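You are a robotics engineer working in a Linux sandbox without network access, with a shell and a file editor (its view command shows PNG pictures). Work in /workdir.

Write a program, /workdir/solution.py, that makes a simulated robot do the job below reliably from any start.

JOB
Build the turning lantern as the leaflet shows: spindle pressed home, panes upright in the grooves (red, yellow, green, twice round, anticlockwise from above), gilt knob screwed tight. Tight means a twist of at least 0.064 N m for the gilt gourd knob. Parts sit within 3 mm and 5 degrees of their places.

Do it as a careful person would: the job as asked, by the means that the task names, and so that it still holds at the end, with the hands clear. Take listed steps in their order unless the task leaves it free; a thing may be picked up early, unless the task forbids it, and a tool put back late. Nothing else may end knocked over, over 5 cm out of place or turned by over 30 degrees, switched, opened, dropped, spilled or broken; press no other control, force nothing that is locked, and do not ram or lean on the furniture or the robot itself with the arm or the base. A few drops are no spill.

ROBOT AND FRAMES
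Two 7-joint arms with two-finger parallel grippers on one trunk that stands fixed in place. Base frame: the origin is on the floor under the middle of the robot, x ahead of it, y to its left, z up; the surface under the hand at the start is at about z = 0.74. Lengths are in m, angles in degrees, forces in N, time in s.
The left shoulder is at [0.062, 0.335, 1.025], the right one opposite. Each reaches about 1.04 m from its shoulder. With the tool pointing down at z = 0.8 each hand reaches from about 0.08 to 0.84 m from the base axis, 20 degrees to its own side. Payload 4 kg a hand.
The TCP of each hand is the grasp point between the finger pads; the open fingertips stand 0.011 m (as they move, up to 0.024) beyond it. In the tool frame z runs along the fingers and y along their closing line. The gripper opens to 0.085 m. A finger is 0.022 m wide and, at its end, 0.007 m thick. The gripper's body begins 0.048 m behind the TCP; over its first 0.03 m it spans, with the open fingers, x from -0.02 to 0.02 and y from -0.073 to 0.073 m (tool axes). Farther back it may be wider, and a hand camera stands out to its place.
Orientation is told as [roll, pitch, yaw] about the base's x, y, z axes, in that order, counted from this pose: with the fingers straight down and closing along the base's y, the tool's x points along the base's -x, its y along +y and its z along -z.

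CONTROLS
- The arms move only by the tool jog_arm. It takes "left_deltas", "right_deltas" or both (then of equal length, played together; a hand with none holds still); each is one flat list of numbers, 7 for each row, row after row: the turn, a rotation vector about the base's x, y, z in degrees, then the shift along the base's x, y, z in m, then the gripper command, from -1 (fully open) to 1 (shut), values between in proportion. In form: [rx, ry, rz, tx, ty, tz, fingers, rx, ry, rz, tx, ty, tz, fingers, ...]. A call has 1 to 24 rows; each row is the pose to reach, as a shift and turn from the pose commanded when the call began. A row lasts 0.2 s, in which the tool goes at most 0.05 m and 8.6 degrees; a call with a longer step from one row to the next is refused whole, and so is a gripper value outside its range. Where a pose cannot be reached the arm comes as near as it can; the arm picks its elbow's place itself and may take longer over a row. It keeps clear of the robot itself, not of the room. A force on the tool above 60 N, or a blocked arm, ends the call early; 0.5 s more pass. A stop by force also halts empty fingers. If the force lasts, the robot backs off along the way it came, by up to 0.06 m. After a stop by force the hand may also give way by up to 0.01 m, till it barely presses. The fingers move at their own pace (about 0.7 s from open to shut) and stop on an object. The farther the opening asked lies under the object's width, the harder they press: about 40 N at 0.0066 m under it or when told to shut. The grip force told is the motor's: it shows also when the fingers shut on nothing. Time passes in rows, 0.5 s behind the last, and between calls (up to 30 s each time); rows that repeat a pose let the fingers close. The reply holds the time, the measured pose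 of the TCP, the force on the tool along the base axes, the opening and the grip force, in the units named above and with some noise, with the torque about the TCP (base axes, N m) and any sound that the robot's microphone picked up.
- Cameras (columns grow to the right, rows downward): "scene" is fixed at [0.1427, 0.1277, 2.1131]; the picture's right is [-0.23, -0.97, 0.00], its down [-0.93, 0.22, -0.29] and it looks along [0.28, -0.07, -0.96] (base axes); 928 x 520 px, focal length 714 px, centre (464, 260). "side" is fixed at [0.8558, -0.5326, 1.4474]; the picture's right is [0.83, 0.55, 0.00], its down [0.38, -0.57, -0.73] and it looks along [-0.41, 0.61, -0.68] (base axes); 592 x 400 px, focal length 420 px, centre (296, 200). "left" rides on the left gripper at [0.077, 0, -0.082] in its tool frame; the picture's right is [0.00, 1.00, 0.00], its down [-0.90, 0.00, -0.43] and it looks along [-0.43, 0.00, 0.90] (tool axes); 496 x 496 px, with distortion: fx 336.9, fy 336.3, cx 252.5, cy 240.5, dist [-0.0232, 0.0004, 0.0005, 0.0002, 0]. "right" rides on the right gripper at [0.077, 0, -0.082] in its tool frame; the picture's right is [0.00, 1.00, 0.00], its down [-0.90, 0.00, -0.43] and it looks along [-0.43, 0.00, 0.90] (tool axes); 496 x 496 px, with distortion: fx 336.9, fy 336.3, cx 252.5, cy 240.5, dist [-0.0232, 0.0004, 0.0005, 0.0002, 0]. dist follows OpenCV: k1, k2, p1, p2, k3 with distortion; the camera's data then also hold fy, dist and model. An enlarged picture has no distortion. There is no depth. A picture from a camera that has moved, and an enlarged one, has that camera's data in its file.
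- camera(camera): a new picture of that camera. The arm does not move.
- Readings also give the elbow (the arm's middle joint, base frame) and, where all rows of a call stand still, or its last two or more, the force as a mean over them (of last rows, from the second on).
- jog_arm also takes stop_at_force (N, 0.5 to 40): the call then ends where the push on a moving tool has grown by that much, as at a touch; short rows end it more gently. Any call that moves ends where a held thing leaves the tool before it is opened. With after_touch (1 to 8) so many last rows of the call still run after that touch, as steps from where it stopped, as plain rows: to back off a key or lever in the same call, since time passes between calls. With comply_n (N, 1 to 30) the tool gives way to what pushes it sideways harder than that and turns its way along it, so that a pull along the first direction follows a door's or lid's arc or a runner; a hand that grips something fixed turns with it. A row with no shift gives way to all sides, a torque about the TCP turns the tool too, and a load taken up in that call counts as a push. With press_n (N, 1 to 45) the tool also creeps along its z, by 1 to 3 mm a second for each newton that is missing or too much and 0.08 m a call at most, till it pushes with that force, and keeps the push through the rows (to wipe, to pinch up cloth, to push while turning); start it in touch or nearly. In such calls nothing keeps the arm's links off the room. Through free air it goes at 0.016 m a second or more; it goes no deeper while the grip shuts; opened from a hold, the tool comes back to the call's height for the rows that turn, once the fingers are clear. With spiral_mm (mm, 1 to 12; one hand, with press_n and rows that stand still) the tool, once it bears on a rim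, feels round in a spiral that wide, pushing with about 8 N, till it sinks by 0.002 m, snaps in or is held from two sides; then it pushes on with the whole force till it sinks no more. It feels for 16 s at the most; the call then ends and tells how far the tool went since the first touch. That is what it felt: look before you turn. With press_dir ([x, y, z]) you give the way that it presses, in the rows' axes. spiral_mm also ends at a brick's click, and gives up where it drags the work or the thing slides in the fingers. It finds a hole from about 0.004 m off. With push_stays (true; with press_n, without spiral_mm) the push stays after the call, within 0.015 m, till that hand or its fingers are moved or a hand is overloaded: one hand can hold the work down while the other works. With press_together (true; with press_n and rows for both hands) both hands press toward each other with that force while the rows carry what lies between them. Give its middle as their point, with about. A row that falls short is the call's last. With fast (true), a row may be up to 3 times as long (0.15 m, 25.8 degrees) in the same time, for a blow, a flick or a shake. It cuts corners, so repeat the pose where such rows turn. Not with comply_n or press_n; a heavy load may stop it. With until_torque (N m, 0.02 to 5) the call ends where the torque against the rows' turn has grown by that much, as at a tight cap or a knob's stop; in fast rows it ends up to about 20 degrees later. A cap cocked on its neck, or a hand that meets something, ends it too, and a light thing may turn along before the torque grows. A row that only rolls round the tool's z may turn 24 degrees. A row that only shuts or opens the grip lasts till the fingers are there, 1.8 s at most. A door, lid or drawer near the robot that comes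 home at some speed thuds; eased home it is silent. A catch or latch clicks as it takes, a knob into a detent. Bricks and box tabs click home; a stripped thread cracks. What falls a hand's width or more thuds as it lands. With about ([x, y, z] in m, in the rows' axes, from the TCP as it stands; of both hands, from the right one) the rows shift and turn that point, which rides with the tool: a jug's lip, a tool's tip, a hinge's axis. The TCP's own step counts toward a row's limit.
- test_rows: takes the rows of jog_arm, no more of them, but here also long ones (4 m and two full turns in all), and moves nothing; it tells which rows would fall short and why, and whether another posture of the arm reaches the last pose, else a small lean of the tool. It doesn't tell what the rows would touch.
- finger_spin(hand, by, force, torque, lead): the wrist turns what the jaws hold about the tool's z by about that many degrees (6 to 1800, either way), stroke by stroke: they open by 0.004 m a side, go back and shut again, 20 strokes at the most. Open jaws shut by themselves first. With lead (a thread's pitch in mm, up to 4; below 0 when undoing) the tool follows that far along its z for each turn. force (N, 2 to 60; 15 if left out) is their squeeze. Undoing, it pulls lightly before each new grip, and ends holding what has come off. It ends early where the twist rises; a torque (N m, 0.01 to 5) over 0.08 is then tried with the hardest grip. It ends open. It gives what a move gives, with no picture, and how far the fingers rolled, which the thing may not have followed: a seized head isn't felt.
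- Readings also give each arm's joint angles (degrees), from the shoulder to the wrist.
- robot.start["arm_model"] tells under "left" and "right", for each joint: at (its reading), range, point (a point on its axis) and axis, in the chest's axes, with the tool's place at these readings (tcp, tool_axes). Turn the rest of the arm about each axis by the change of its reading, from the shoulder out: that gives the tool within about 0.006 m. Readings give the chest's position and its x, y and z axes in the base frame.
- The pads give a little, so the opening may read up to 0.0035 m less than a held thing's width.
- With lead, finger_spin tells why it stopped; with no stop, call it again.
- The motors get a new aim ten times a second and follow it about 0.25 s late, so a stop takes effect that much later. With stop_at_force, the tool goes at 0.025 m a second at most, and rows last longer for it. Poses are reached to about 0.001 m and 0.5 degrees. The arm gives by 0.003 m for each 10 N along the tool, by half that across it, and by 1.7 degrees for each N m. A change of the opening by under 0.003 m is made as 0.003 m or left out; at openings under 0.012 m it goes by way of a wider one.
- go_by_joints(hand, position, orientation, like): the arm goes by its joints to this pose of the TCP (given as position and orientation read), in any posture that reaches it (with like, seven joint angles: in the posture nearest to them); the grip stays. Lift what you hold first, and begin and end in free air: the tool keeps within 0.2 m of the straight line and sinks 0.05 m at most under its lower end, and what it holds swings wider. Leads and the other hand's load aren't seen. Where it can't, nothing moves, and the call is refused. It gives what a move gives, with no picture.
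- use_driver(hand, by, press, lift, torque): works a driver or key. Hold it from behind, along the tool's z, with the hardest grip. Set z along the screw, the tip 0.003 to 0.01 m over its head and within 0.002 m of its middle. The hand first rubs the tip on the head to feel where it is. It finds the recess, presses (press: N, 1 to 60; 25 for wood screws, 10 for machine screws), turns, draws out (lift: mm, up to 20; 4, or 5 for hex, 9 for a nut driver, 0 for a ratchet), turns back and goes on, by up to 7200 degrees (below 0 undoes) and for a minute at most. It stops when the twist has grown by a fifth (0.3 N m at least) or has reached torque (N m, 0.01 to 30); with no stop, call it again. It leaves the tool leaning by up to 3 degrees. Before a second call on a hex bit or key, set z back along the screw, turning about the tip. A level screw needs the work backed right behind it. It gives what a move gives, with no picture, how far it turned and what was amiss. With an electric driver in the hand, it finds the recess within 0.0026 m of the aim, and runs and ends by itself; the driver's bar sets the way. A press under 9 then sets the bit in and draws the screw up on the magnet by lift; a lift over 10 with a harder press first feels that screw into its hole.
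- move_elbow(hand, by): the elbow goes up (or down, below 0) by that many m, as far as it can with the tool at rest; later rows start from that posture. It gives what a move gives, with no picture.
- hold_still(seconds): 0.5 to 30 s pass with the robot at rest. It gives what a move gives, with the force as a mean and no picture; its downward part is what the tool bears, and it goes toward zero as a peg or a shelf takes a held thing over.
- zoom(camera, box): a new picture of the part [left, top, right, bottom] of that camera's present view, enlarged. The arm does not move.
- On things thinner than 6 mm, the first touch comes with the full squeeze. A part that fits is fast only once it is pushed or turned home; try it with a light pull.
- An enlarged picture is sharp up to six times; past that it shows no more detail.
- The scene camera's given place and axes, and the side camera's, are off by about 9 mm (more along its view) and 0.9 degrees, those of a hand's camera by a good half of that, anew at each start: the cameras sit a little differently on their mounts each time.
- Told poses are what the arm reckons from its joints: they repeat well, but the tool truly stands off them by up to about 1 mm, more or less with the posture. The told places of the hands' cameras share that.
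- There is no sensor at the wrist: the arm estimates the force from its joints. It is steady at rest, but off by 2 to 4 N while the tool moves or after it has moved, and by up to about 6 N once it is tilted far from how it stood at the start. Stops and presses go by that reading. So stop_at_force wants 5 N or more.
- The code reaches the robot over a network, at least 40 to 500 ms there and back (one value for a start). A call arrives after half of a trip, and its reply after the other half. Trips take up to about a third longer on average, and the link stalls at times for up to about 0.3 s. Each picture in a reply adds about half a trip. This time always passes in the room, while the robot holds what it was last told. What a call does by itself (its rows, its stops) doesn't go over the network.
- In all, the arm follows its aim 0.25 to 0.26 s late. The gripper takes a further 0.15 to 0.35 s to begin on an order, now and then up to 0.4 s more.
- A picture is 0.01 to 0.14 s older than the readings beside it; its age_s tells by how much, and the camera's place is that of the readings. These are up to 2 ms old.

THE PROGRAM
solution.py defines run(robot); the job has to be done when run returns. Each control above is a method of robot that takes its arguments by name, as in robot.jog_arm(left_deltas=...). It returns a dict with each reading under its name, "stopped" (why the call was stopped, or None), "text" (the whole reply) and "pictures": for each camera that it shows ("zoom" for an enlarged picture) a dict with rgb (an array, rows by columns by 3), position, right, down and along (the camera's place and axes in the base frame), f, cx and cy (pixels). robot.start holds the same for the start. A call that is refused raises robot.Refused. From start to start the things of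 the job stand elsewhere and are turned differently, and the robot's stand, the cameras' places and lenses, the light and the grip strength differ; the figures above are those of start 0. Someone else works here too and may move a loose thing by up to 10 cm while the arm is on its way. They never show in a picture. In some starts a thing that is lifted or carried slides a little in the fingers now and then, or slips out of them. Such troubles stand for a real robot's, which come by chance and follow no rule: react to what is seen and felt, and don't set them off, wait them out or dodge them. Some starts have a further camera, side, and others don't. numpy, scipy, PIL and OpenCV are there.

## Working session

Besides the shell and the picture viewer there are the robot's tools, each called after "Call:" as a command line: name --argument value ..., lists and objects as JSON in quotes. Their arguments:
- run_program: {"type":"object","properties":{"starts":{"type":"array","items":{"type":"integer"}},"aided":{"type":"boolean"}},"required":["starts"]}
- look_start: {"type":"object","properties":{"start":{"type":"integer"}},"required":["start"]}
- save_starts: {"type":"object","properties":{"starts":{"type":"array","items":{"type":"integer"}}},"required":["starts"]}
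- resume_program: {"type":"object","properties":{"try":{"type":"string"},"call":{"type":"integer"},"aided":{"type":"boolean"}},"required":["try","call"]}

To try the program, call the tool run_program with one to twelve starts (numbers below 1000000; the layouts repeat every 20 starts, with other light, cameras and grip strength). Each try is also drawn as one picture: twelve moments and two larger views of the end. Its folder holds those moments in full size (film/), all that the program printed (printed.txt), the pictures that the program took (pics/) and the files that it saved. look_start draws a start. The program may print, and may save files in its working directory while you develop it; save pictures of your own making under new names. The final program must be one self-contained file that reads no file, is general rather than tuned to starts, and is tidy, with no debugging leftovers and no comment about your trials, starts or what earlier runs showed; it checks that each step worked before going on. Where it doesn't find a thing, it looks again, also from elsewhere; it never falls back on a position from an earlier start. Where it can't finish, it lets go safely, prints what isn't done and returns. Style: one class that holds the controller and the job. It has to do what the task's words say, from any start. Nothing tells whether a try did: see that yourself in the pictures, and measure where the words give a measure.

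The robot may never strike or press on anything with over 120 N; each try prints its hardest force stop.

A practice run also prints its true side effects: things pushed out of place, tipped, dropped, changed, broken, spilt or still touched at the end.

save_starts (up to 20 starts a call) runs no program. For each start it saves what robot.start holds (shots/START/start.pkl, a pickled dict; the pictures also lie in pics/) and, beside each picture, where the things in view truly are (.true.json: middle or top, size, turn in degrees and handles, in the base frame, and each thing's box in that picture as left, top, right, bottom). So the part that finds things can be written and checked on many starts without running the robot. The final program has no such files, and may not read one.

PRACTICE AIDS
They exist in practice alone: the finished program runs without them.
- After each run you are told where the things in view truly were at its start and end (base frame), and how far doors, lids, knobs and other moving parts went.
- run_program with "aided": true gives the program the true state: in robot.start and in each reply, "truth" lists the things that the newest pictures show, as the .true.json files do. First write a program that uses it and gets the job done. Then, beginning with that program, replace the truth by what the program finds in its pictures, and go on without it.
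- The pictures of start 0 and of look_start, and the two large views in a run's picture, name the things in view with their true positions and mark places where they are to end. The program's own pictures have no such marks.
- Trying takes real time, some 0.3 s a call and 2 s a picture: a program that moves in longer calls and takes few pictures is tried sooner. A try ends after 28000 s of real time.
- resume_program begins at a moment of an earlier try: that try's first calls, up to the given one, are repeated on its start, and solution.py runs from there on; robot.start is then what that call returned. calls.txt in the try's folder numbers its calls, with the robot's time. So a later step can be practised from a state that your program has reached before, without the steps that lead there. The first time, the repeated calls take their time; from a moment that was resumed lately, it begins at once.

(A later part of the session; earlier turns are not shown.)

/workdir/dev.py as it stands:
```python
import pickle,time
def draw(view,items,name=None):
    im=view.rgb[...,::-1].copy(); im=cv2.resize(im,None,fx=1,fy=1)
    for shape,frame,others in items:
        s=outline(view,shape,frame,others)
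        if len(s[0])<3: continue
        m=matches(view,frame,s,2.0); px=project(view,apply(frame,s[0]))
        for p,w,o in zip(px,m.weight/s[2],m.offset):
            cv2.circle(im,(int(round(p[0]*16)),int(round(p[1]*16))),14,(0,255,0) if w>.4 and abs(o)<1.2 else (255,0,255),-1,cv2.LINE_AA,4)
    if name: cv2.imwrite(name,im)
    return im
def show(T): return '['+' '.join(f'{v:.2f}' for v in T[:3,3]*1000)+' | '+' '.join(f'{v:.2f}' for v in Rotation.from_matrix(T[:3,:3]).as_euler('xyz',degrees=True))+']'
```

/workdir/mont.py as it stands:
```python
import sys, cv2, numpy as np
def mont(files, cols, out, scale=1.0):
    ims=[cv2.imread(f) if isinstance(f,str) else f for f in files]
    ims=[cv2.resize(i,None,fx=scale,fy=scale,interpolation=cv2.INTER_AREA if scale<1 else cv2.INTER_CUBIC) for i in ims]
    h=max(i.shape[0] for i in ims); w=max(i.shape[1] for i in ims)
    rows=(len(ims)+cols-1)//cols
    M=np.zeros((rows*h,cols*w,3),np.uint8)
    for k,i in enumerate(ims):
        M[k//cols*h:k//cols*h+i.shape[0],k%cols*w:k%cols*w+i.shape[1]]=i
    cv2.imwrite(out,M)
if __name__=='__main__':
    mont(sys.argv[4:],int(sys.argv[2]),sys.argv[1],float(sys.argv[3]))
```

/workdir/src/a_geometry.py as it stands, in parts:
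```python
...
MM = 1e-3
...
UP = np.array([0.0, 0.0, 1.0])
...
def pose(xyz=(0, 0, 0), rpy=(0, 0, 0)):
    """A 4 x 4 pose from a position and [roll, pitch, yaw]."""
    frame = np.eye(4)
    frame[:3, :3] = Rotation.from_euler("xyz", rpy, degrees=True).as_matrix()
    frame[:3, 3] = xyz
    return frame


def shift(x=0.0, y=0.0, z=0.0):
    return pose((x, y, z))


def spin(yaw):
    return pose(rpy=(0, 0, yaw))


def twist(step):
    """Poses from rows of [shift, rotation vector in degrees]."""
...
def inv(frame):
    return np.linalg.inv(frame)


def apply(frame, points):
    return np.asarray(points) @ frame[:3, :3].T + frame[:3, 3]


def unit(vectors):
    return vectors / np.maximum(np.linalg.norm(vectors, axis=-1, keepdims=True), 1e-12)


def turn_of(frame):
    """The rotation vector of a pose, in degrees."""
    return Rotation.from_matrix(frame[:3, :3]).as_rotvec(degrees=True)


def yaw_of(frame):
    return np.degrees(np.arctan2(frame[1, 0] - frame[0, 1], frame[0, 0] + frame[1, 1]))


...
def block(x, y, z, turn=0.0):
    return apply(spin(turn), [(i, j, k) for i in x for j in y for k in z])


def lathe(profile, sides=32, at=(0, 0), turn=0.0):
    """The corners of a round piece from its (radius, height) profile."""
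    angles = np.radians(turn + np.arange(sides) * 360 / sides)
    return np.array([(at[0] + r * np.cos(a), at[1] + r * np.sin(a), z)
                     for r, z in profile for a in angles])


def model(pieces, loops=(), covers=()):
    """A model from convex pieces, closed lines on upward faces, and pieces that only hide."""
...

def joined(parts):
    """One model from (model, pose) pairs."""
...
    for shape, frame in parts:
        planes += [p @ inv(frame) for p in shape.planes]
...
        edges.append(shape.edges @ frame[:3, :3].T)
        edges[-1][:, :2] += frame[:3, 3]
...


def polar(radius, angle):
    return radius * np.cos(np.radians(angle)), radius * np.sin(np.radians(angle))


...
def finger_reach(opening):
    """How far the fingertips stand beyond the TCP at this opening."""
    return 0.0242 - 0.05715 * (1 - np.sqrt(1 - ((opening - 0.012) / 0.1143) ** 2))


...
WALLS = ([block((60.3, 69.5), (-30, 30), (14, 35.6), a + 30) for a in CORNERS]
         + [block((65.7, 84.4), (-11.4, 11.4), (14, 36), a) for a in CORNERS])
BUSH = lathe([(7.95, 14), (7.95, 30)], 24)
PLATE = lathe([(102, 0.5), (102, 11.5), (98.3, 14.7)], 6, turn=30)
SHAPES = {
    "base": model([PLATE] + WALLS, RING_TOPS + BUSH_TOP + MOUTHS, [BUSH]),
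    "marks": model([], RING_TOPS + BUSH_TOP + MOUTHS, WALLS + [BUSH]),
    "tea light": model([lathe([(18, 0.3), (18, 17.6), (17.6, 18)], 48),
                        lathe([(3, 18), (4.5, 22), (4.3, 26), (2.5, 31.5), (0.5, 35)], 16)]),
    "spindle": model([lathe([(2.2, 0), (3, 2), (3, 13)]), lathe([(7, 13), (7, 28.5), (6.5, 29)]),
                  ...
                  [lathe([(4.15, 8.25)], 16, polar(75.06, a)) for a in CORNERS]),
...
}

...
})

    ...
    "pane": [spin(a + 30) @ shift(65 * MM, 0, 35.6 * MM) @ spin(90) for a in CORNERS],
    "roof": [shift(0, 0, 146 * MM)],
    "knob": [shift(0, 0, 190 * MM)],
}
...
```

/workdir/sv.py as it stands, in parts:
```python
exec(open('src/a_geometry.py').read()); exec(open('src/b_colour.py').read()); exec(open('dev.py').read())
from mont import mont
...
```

View /workdir/v/b.png

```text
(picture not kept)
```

```bash
cd /workdir; python3 - <<'E'
s=open('src/a_geometry.py').read()
old=s[s.index('def joined'):s.index('def polar')]
s=s.replace(old,'''def joined(parts):
    """One model from (model, pose) pairs."""
    planes, corners, edges = [], [], []
    for shape, frame in parts:
        planes += [p @ inv(frame) for p in shape.planes]
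        corners += [apply(frame, c) for c in shape.corners]
        edges.append(shape.edges @ frame[:3, :3].T)
        edges[-1][:, :2] += frame[:3, 3]
    return Record(planes=planes, corners=corners, edges=np.concatenate(edges))


''')
s=s.replace('''    "knob": model([lathe([(10.5, 0), (13.5, 4), (13.5, 13.5), (7, 19.5)]),
                   lathe([(7, 19.5), (8.7, 25.5), (5, 32), (0.7, 36.5)])]),
}''','''    "knob": model([lathe([(10.5, 0), (13.4, 4), (13.4, 13.5), (7, 19.5)]),
                   lathe([(7, 19.5), (8.6, 25.5), (5, 32), (0.7, 36.5)])]),
    "post rack": model([block((-50.3, 50.3), (-80, 125), (0.5, 25))]),
    "pane rack": model([block((-71.5, 71.5), (-95.5, 95.5), (0.5, 22))]),
    "leaflet": model([[(x, y, z) for x, z in ((0, 0), (149, 257), (190, 0)) for y in (-212, 212)]]),
}

# Simpler and slightly larger models, to keep clear of.
BULKS = dict(SHAPES, **{
    "base": model([PLATE, BUSH] + WALLS),
    "tea light": model([lathe([(18.5, 0), (18.5, 18)], 12), lathe([(5, 18), (4, 35)], 6)]),
    "spindle": model([lathe([(7.5, 0), (7.5, 29), (3, 89)], 8)]),
    "wheel": model([lathe([(41, 0), (41, 38)], 16), lathe([(10, 38), (10, 57)], 8)]),
    "post": model([block((-9, 7), (-12, 12), (0, 145))]),
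    "pane": model([block((-32, 32), (-4, 4), (0, 108))]),
    "roof": model([lathe([(106, 0), (112, 24), (25, 26)], 6, turn=30), lathe([(13, 20), (13, 54)], 8)]),
    "knob": model([lathe([(13.6, 0), (13.6, 14), (8, 30), (2, 37)], 8)]),
})''')
s=s.replace('''SHAPES["post rack"] = model([block((-50.3, 50.3), (-80, 125), (0.5, 25))])
SHAPES["pane rack"] = model([block((-71.5, 71.5), (-95.5, 95.5), (0.5, 22))])
''','')
s=s.replace('"roof": [shift(0, 0, 149 * MM)]','"roof": [shift(0, 0, 146 * MM)]').replace('"knob": [shift(0, 0, 193 * MM)]','"knob": [shift(0, 0, 190 * MM)]')
open('src/a_geometry.py','w').write(s)
E
cat > src/c_arm.py <<'E'


# ---------------------------------------------------------------- the arm and its grips

CAMERA = np.eye(4)
CAMERA[:3] = [[0, 0.90259, 0.43051, -0.077], [1, 0, 0, 0], [0, 0.43051, -0.90259, 0.082]]
UPPER_ARM, FOREARM, WRIST = 0.4208, 0.3143, 0.3095
REACH = 0.729
ALL_ROUND = range(0, 360, 15)


def grasp(depth, width, opening, turns, frames=(np.eye(4),)):
    """How a part is taken: the fingertips' height on it, its width there, the opening to come
    with, the turns that leave the part the same, and the hand's ways of standing on it."""
    height = shift(0, 0, depth * MM + finger_reach(width * MM))
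    return Record(hands=[frame @ height for frame in frames], width=width * MM, opening=opening * MM,
                  turns=turns)


GRASPS = {
    "tea light": grasp(9.5, 36, 52, ALL_ROUND),
    "spindle": grasp(29.7, 6, 26, ALL_ROUND),
    "wheel": grasp(40, 19, 38, ALL_ROUND),
    "post": grasp(102, 14.7, 30, [0], [shift(-2.1 * MM) @ spin(90), shift(-2.1 * MM) @ spin(-90)]),
    "pane": grasp(82, 3, 22, [0, 180]),
    "roof": grasp(29.5, 25, 42, range(0, 360, 60), [spin(30)]),
    "knob": grasp(3, 26.5, 42, ALL_ROUND),
}


def where(thing):
    """The pose of a thing that stands on the table, sits in another or is held."""
    return thing.local if thing.parent is None else where(thing.parent) @ thing.local


def raised(frame, height):
    return shift(0, 0, height) @ frame


def coordinates(frame):
    """A hand's pose as position, lean (a level rotation vector) and yaw."""
    yaw = yaw_of(frame)
    return np.array([*frame[:3, 3], *turn_of(frame @ spin(-yaw))[:2], yaw])


def frames_of(rows):
    frames = twist(np.column_stack([rows[:, :5], np.zeros(len(rows))]))
    return frames @ twist(np.column_stack([np.zeros((len(rows), 5)), rows[:, 5]]))


def in_steps(corners, step, turn=7.5):
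    """Rows of coordinates that lead from the first corner through the others."""
    rows = []
    for a, b in zip(corners, corners[1:]):
        count = max(np.linalg.norm(b[:3] - a[:3]) / step, np.linalg.norm(b[3:] - a[3:]) / turn, 1)
        rows += list(np.linspace(a, b, int(np.ceil(count)) + 1)[1:])
    return np.array(rows)


def posture(arm, frames):
    """The arm's stretch, its wrist's bend and its wrist's roll at these poses, with the elbow up."""
    line = frames[:, :3, 3] + WRIST * frames[:, :3, 2] - arm.shoulder
    stretch = np.linalg.norm(line, axis=1)
    hinge = unit(np.cross(UP, line))
    dip = np.arccos(np.clip((stretch ** 2 + FOREARM ** 2 - UPPER_ARM ** 2) / (2 * stretch * FOREARM), -1, 1))
    forearm = unit(line) * np.cos(dip)[:, None] + np.cross(hinge, unit(line)) * np.sin(dip)[:, None]
    axis = np.cross(forearm, -frames[:, :3, 2])
    bend = np.arctan2(np.linalg.norm(axis, axis=1), -(forearm * frames[:, :3, 2]).sum(1))
    bend = np.where((unit(axis) * hinge).sum(1) < -0.6, -bend, bend)
    roll = np.arctan2(-(axis * frames[:, :3, 0]).sum(1), -(axis * frames[:, :3, 1]).sum(1))
    return stretch, np.degrees(bend), np.degrees(roll)


def within_reach(arm, frames):
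    """The poses, drawn level towards the shoulder as far as the arm is too short for them."""
    frames = frames.copy()
    line = frames[:, :3, 3] + WRIST * frames[:, :3, 2] - arm.shoulder
    room = np.sqrt(np.maximum(REACH ** 2 - line[:, 2] ** 2, 0.01))
    excess = np.maximum(np.linalg.norm(line[:, :2], axis=1) - room, 0)
    frames[:, :2, 3] -= unit(line[:, :2]) * excess[:, None]
    return frames


def hand_spheres(opening):
    """Spheres (x, y, z, radius) that fill the fingers, the gripper, its camera and the wrist."""
    half, tip = opening / 2 / MM, -finger_reach(opening) / MM
    side = [(x, half + 4, tip + 4, 4) for x in (-7, 7)]
    side += [(x, half + 8, tip + z, 8) for x in (-3, 3) for z in (14, 28)]
    side += [(0, half / 2 + 28, 36, 15), (0, 53, 64, 20), (0, 25, 70, 22)]
    middle = [(0, 0, z, 46) for z in (120, 160, 200, 250, 310)] + [(-77, y, 98, 20) for y in (-10, 10)]
    return np.array(side + [(x, -y, z, r) for x, y, z, r in side] + middle + [(-50, 0, 120, 25)]) * MM


def part_points(kind):
    """Points on a part: its corners and those halfway to its middle."""
    points = [np.vstack([c, (c + c.mean(0)) / 2, c.mean(0)]) for c in BULKS[kind].corners]
    return np.vstack(points)


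def gaps(points, radii, things):
    """For each set of spheres, the least gap to these things."""
    gap = np.full(len(points), 1.0)
    for thing in things:
        local = apply(inv(where(thing)), points)
        for planes in BULKS[thing.kind].planes:
            gap = np.minimum(gap, ((local @ planes[:, :3].T + planes[:, 3]).max(2) - radii).min(1))
    return gap


def placed(frames, points):
    return points @ frames[:, :3, :3].transpose(0, 2, 1) + frames[:, None, :3, 3]
E
cat > t6.py <<'E'
exec(open('sv.py').read().split("if __name__")[0]); exec(open('src/c_arm.py').read())
import re
print(CAMERA, np.linalg.det(CAMERA[:3,:3]))
for line in open('runs/004_start0/printed.txt'):
    m=re.match(r'(left|right) \S+ p(\[.*?\]) o(\[.*?\]).* j(\[.*?\])',line)
    if not m: continue
    side=1 if m[1]=='left' else -1; arm=Record(shoulder=np.array([.062,.335*side,1.025])); F=pose(eval(m[2]),eval(m[3])); j=eval(m[4])
    s,b,r=posture(arm,F[None]); c=coordinates(F)
    print(m[1],m[3],'%.3f bend %.0f/%.0f roll %.0f/%.0f j3 %.0f j5 %.0f'%(s[0],b[0],j[5],r[0],-side*j[6],j[2],j[4]),np.abs(frames_of(c[None])[0]-F).max()<1e-9)
E
python3 t6.py
```

```text
[[ 0.       0.90259  0.43051 -0.077  ]
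 [ 1.       0.       0.       0.     ]
 [ 0.       0.43051 -0.90259  0.082  ]
 [ 0.       0.       0.       1.     ]] 1.0000075682
left [-0.1, -0.2, 20.2] 0.519 bend 77/77 roll -162/-161 j3 -10 j5 2 True
right [-0.1, 0.1, 44.9] 0.592 bend 70/81 roll 180/-150 j3 62 j5 -40 True
right [0.1, -0.1, 45.0] 0.502 bend 61/71 roll -165/-132 j3 66 j5 -34 True
right [-0.3, -15.0, 135.1] 0.585 bend 65/73 roll -64/-48 j3 31 j5 -37 True
right [0.4, 30.2, 135.2] 0.570 bend 67/62 roll -120/-86 j3 54 j5 -13 True
right [0.0, -0.3, -135.2] 0.699 bend 89/89 roll 10/14 j3 14 j5 -11 True
right [0.0, 0.1, -135.1] 0.582 bend 69/69 roll -0/7 j3 15 j5 -9 True
right [25.1, -0.1, 179.9] 0.693 bend 97/95 roll -51/-40 j3 29 j5 -7 True
right [-25.0, 0.2, -179.7] 0.482 bend 42/43 roll 7/9 j3 3 j5 -38 True
right [0.0, 0.0, 89.9] 0.535 bend 70/73 roll -121/-102 j3 46 j5 -19 True
right [0.0, 0.0, 89.9] 0.408 bend 41/45 roll -135/-107 j3 40 j5 -26 True
right [-0.2, -30.0, 130.0] 0.442 bend 56/58 roll -41/-38 j3 4 j5 -34 True
right [-0.1, 19.9, 179.9] 0.335 bend 27/22 roll -99/-80 j3 24 j5 23 True
right [0.1, 0.3, 89.9] 0.419 bend 42/44 roll -144/-124 j3 30 j5 -19 True
right [-0.1, -30.0, 130.3] 0.417 bend 51/48 roll -44/-52 j3 -15 j5 -28 True
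right [0.2, 19.8, -179.8] 0.365 bend 33/31 roll -104/-99 j3 8 j5 32 True
right [-0.2, 0.1, 89.9] 0.386 bend 41/42 roll -109/-97 j3 19 j5 -10 True
right [-0.2, -30.1, 129.9] 0.497 bend 69/68 roll -31/-36 j3 -8 j5 -17 True
right [0.4, 20.0, 180.0] 0.275 bend 16/14 roll -71/-66 j3 5 j5 38 True
right [0.1, 0.0, 90.3] 0.507 bend 58/58 roll -100/-91 j3 15 j5 -8 True
right [0.0, -29.7, 129.5] 0.628 bend 91/91 roll -39/-39 j3 -1 j5 -18 True
right [0.0, 19.9, -179.9] 0.385 bend 26/26 roll -25/-25 j3 -3 j5 13 True
right [0.1, -0.3, 90.0] 0.519 bend 76/76 roll -102/-98 j3 14 j5 -4 True
left [0.0, -24.5, 0.0] 0.451 bend 37/39 roll 161/-175 j3 -49 j5 19 True
left [-0.1, -25.0, 0.1] 0.378 bend 19/23 roll 160/-152 j3 -46 j5 39 True
left [0.2, -24.9, -90.0] 0.591 bend 83/88 roll 61/54 j3 18 j5 -31 True
left [0.0, -24.9, -90.2] 0.639 bend 83/87 roll 59/52 j3 17 j5 -34 True
left [-0.2, -24.8, -179.8] 0.674 bend 109/110 roll -8/-11 j3 6 j5 0 True
left [-0.2, -25.0, -179.7] 0.713 bend 117/118 roll -7/-9 j3 6 j5 -1 True
left [0.2, 0.2, 179.8] 0.565 bend 73/73 roll 4/2 j3 4 j5 -2 True
left [0.1, -0.1, 179.9] 0.572 bend 66/66 roll 10/7 j3 3 j5 -2 True
left [-0.3, 0.1, 179.9] 0.571 bend 66/66 roll 10/8 j3 3 j5 -2 True
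left [0.2, 0.0, 179.9] 0.572 bend 66/66 roll 10/8 j3 3 j5 -2 True
left [0.2, 0.0, 179.9] 0.570 bend 66/66 roll 10/7 j3 3 j5 -2 True
left [-0.4, -0.1, -179.6] 0.553 bend 58/58 roll 11/8 j3 3 j5 -2 True
left [0.1, -0.2, 179.9] 0.553 bend 58/58 roll 10/7 j3 3 j5 -2 True
left [0.2, 0.3, 179.9] 0.550 bend 57/57 roll 10/7 j3 3 j5 -2 True
left [0.0, 0.3, 179.9] 0.550 bend 57/57 roll 10/7 j3 3 j5 -2 True
left [0.1, -0.1, 180.0] 0.632 bend 87/87 roll 10/8 j3 3 j5 -2 True
left [0.2, -0.1, 180.0] 0.641 bend 95/95 roll 28/27 j3 1 j5 -0 True
right [65.0, 0.1, 0.1] 0.479 bend 85/94 roll -133/-128 j3 20 j5 -65 True
right [90.0, 0.3, -0.1] 0.455 bend 97/102 roll -116/-115 j3 7 j5 -78 True
left [-0.3, 0.1, 180.0] 0.641 bend 95/95 roll 28/27 j3 1 j5 0 True
left [0.1, -0.1, 90.0] 0.642 bend 95/95 roll -62/-57 j3 -18 j5 8 True
left [0.0, 0.4, 0.1] 0.642 bend 95/97 roll -152/-140 j3 -37 j5 18 True
```

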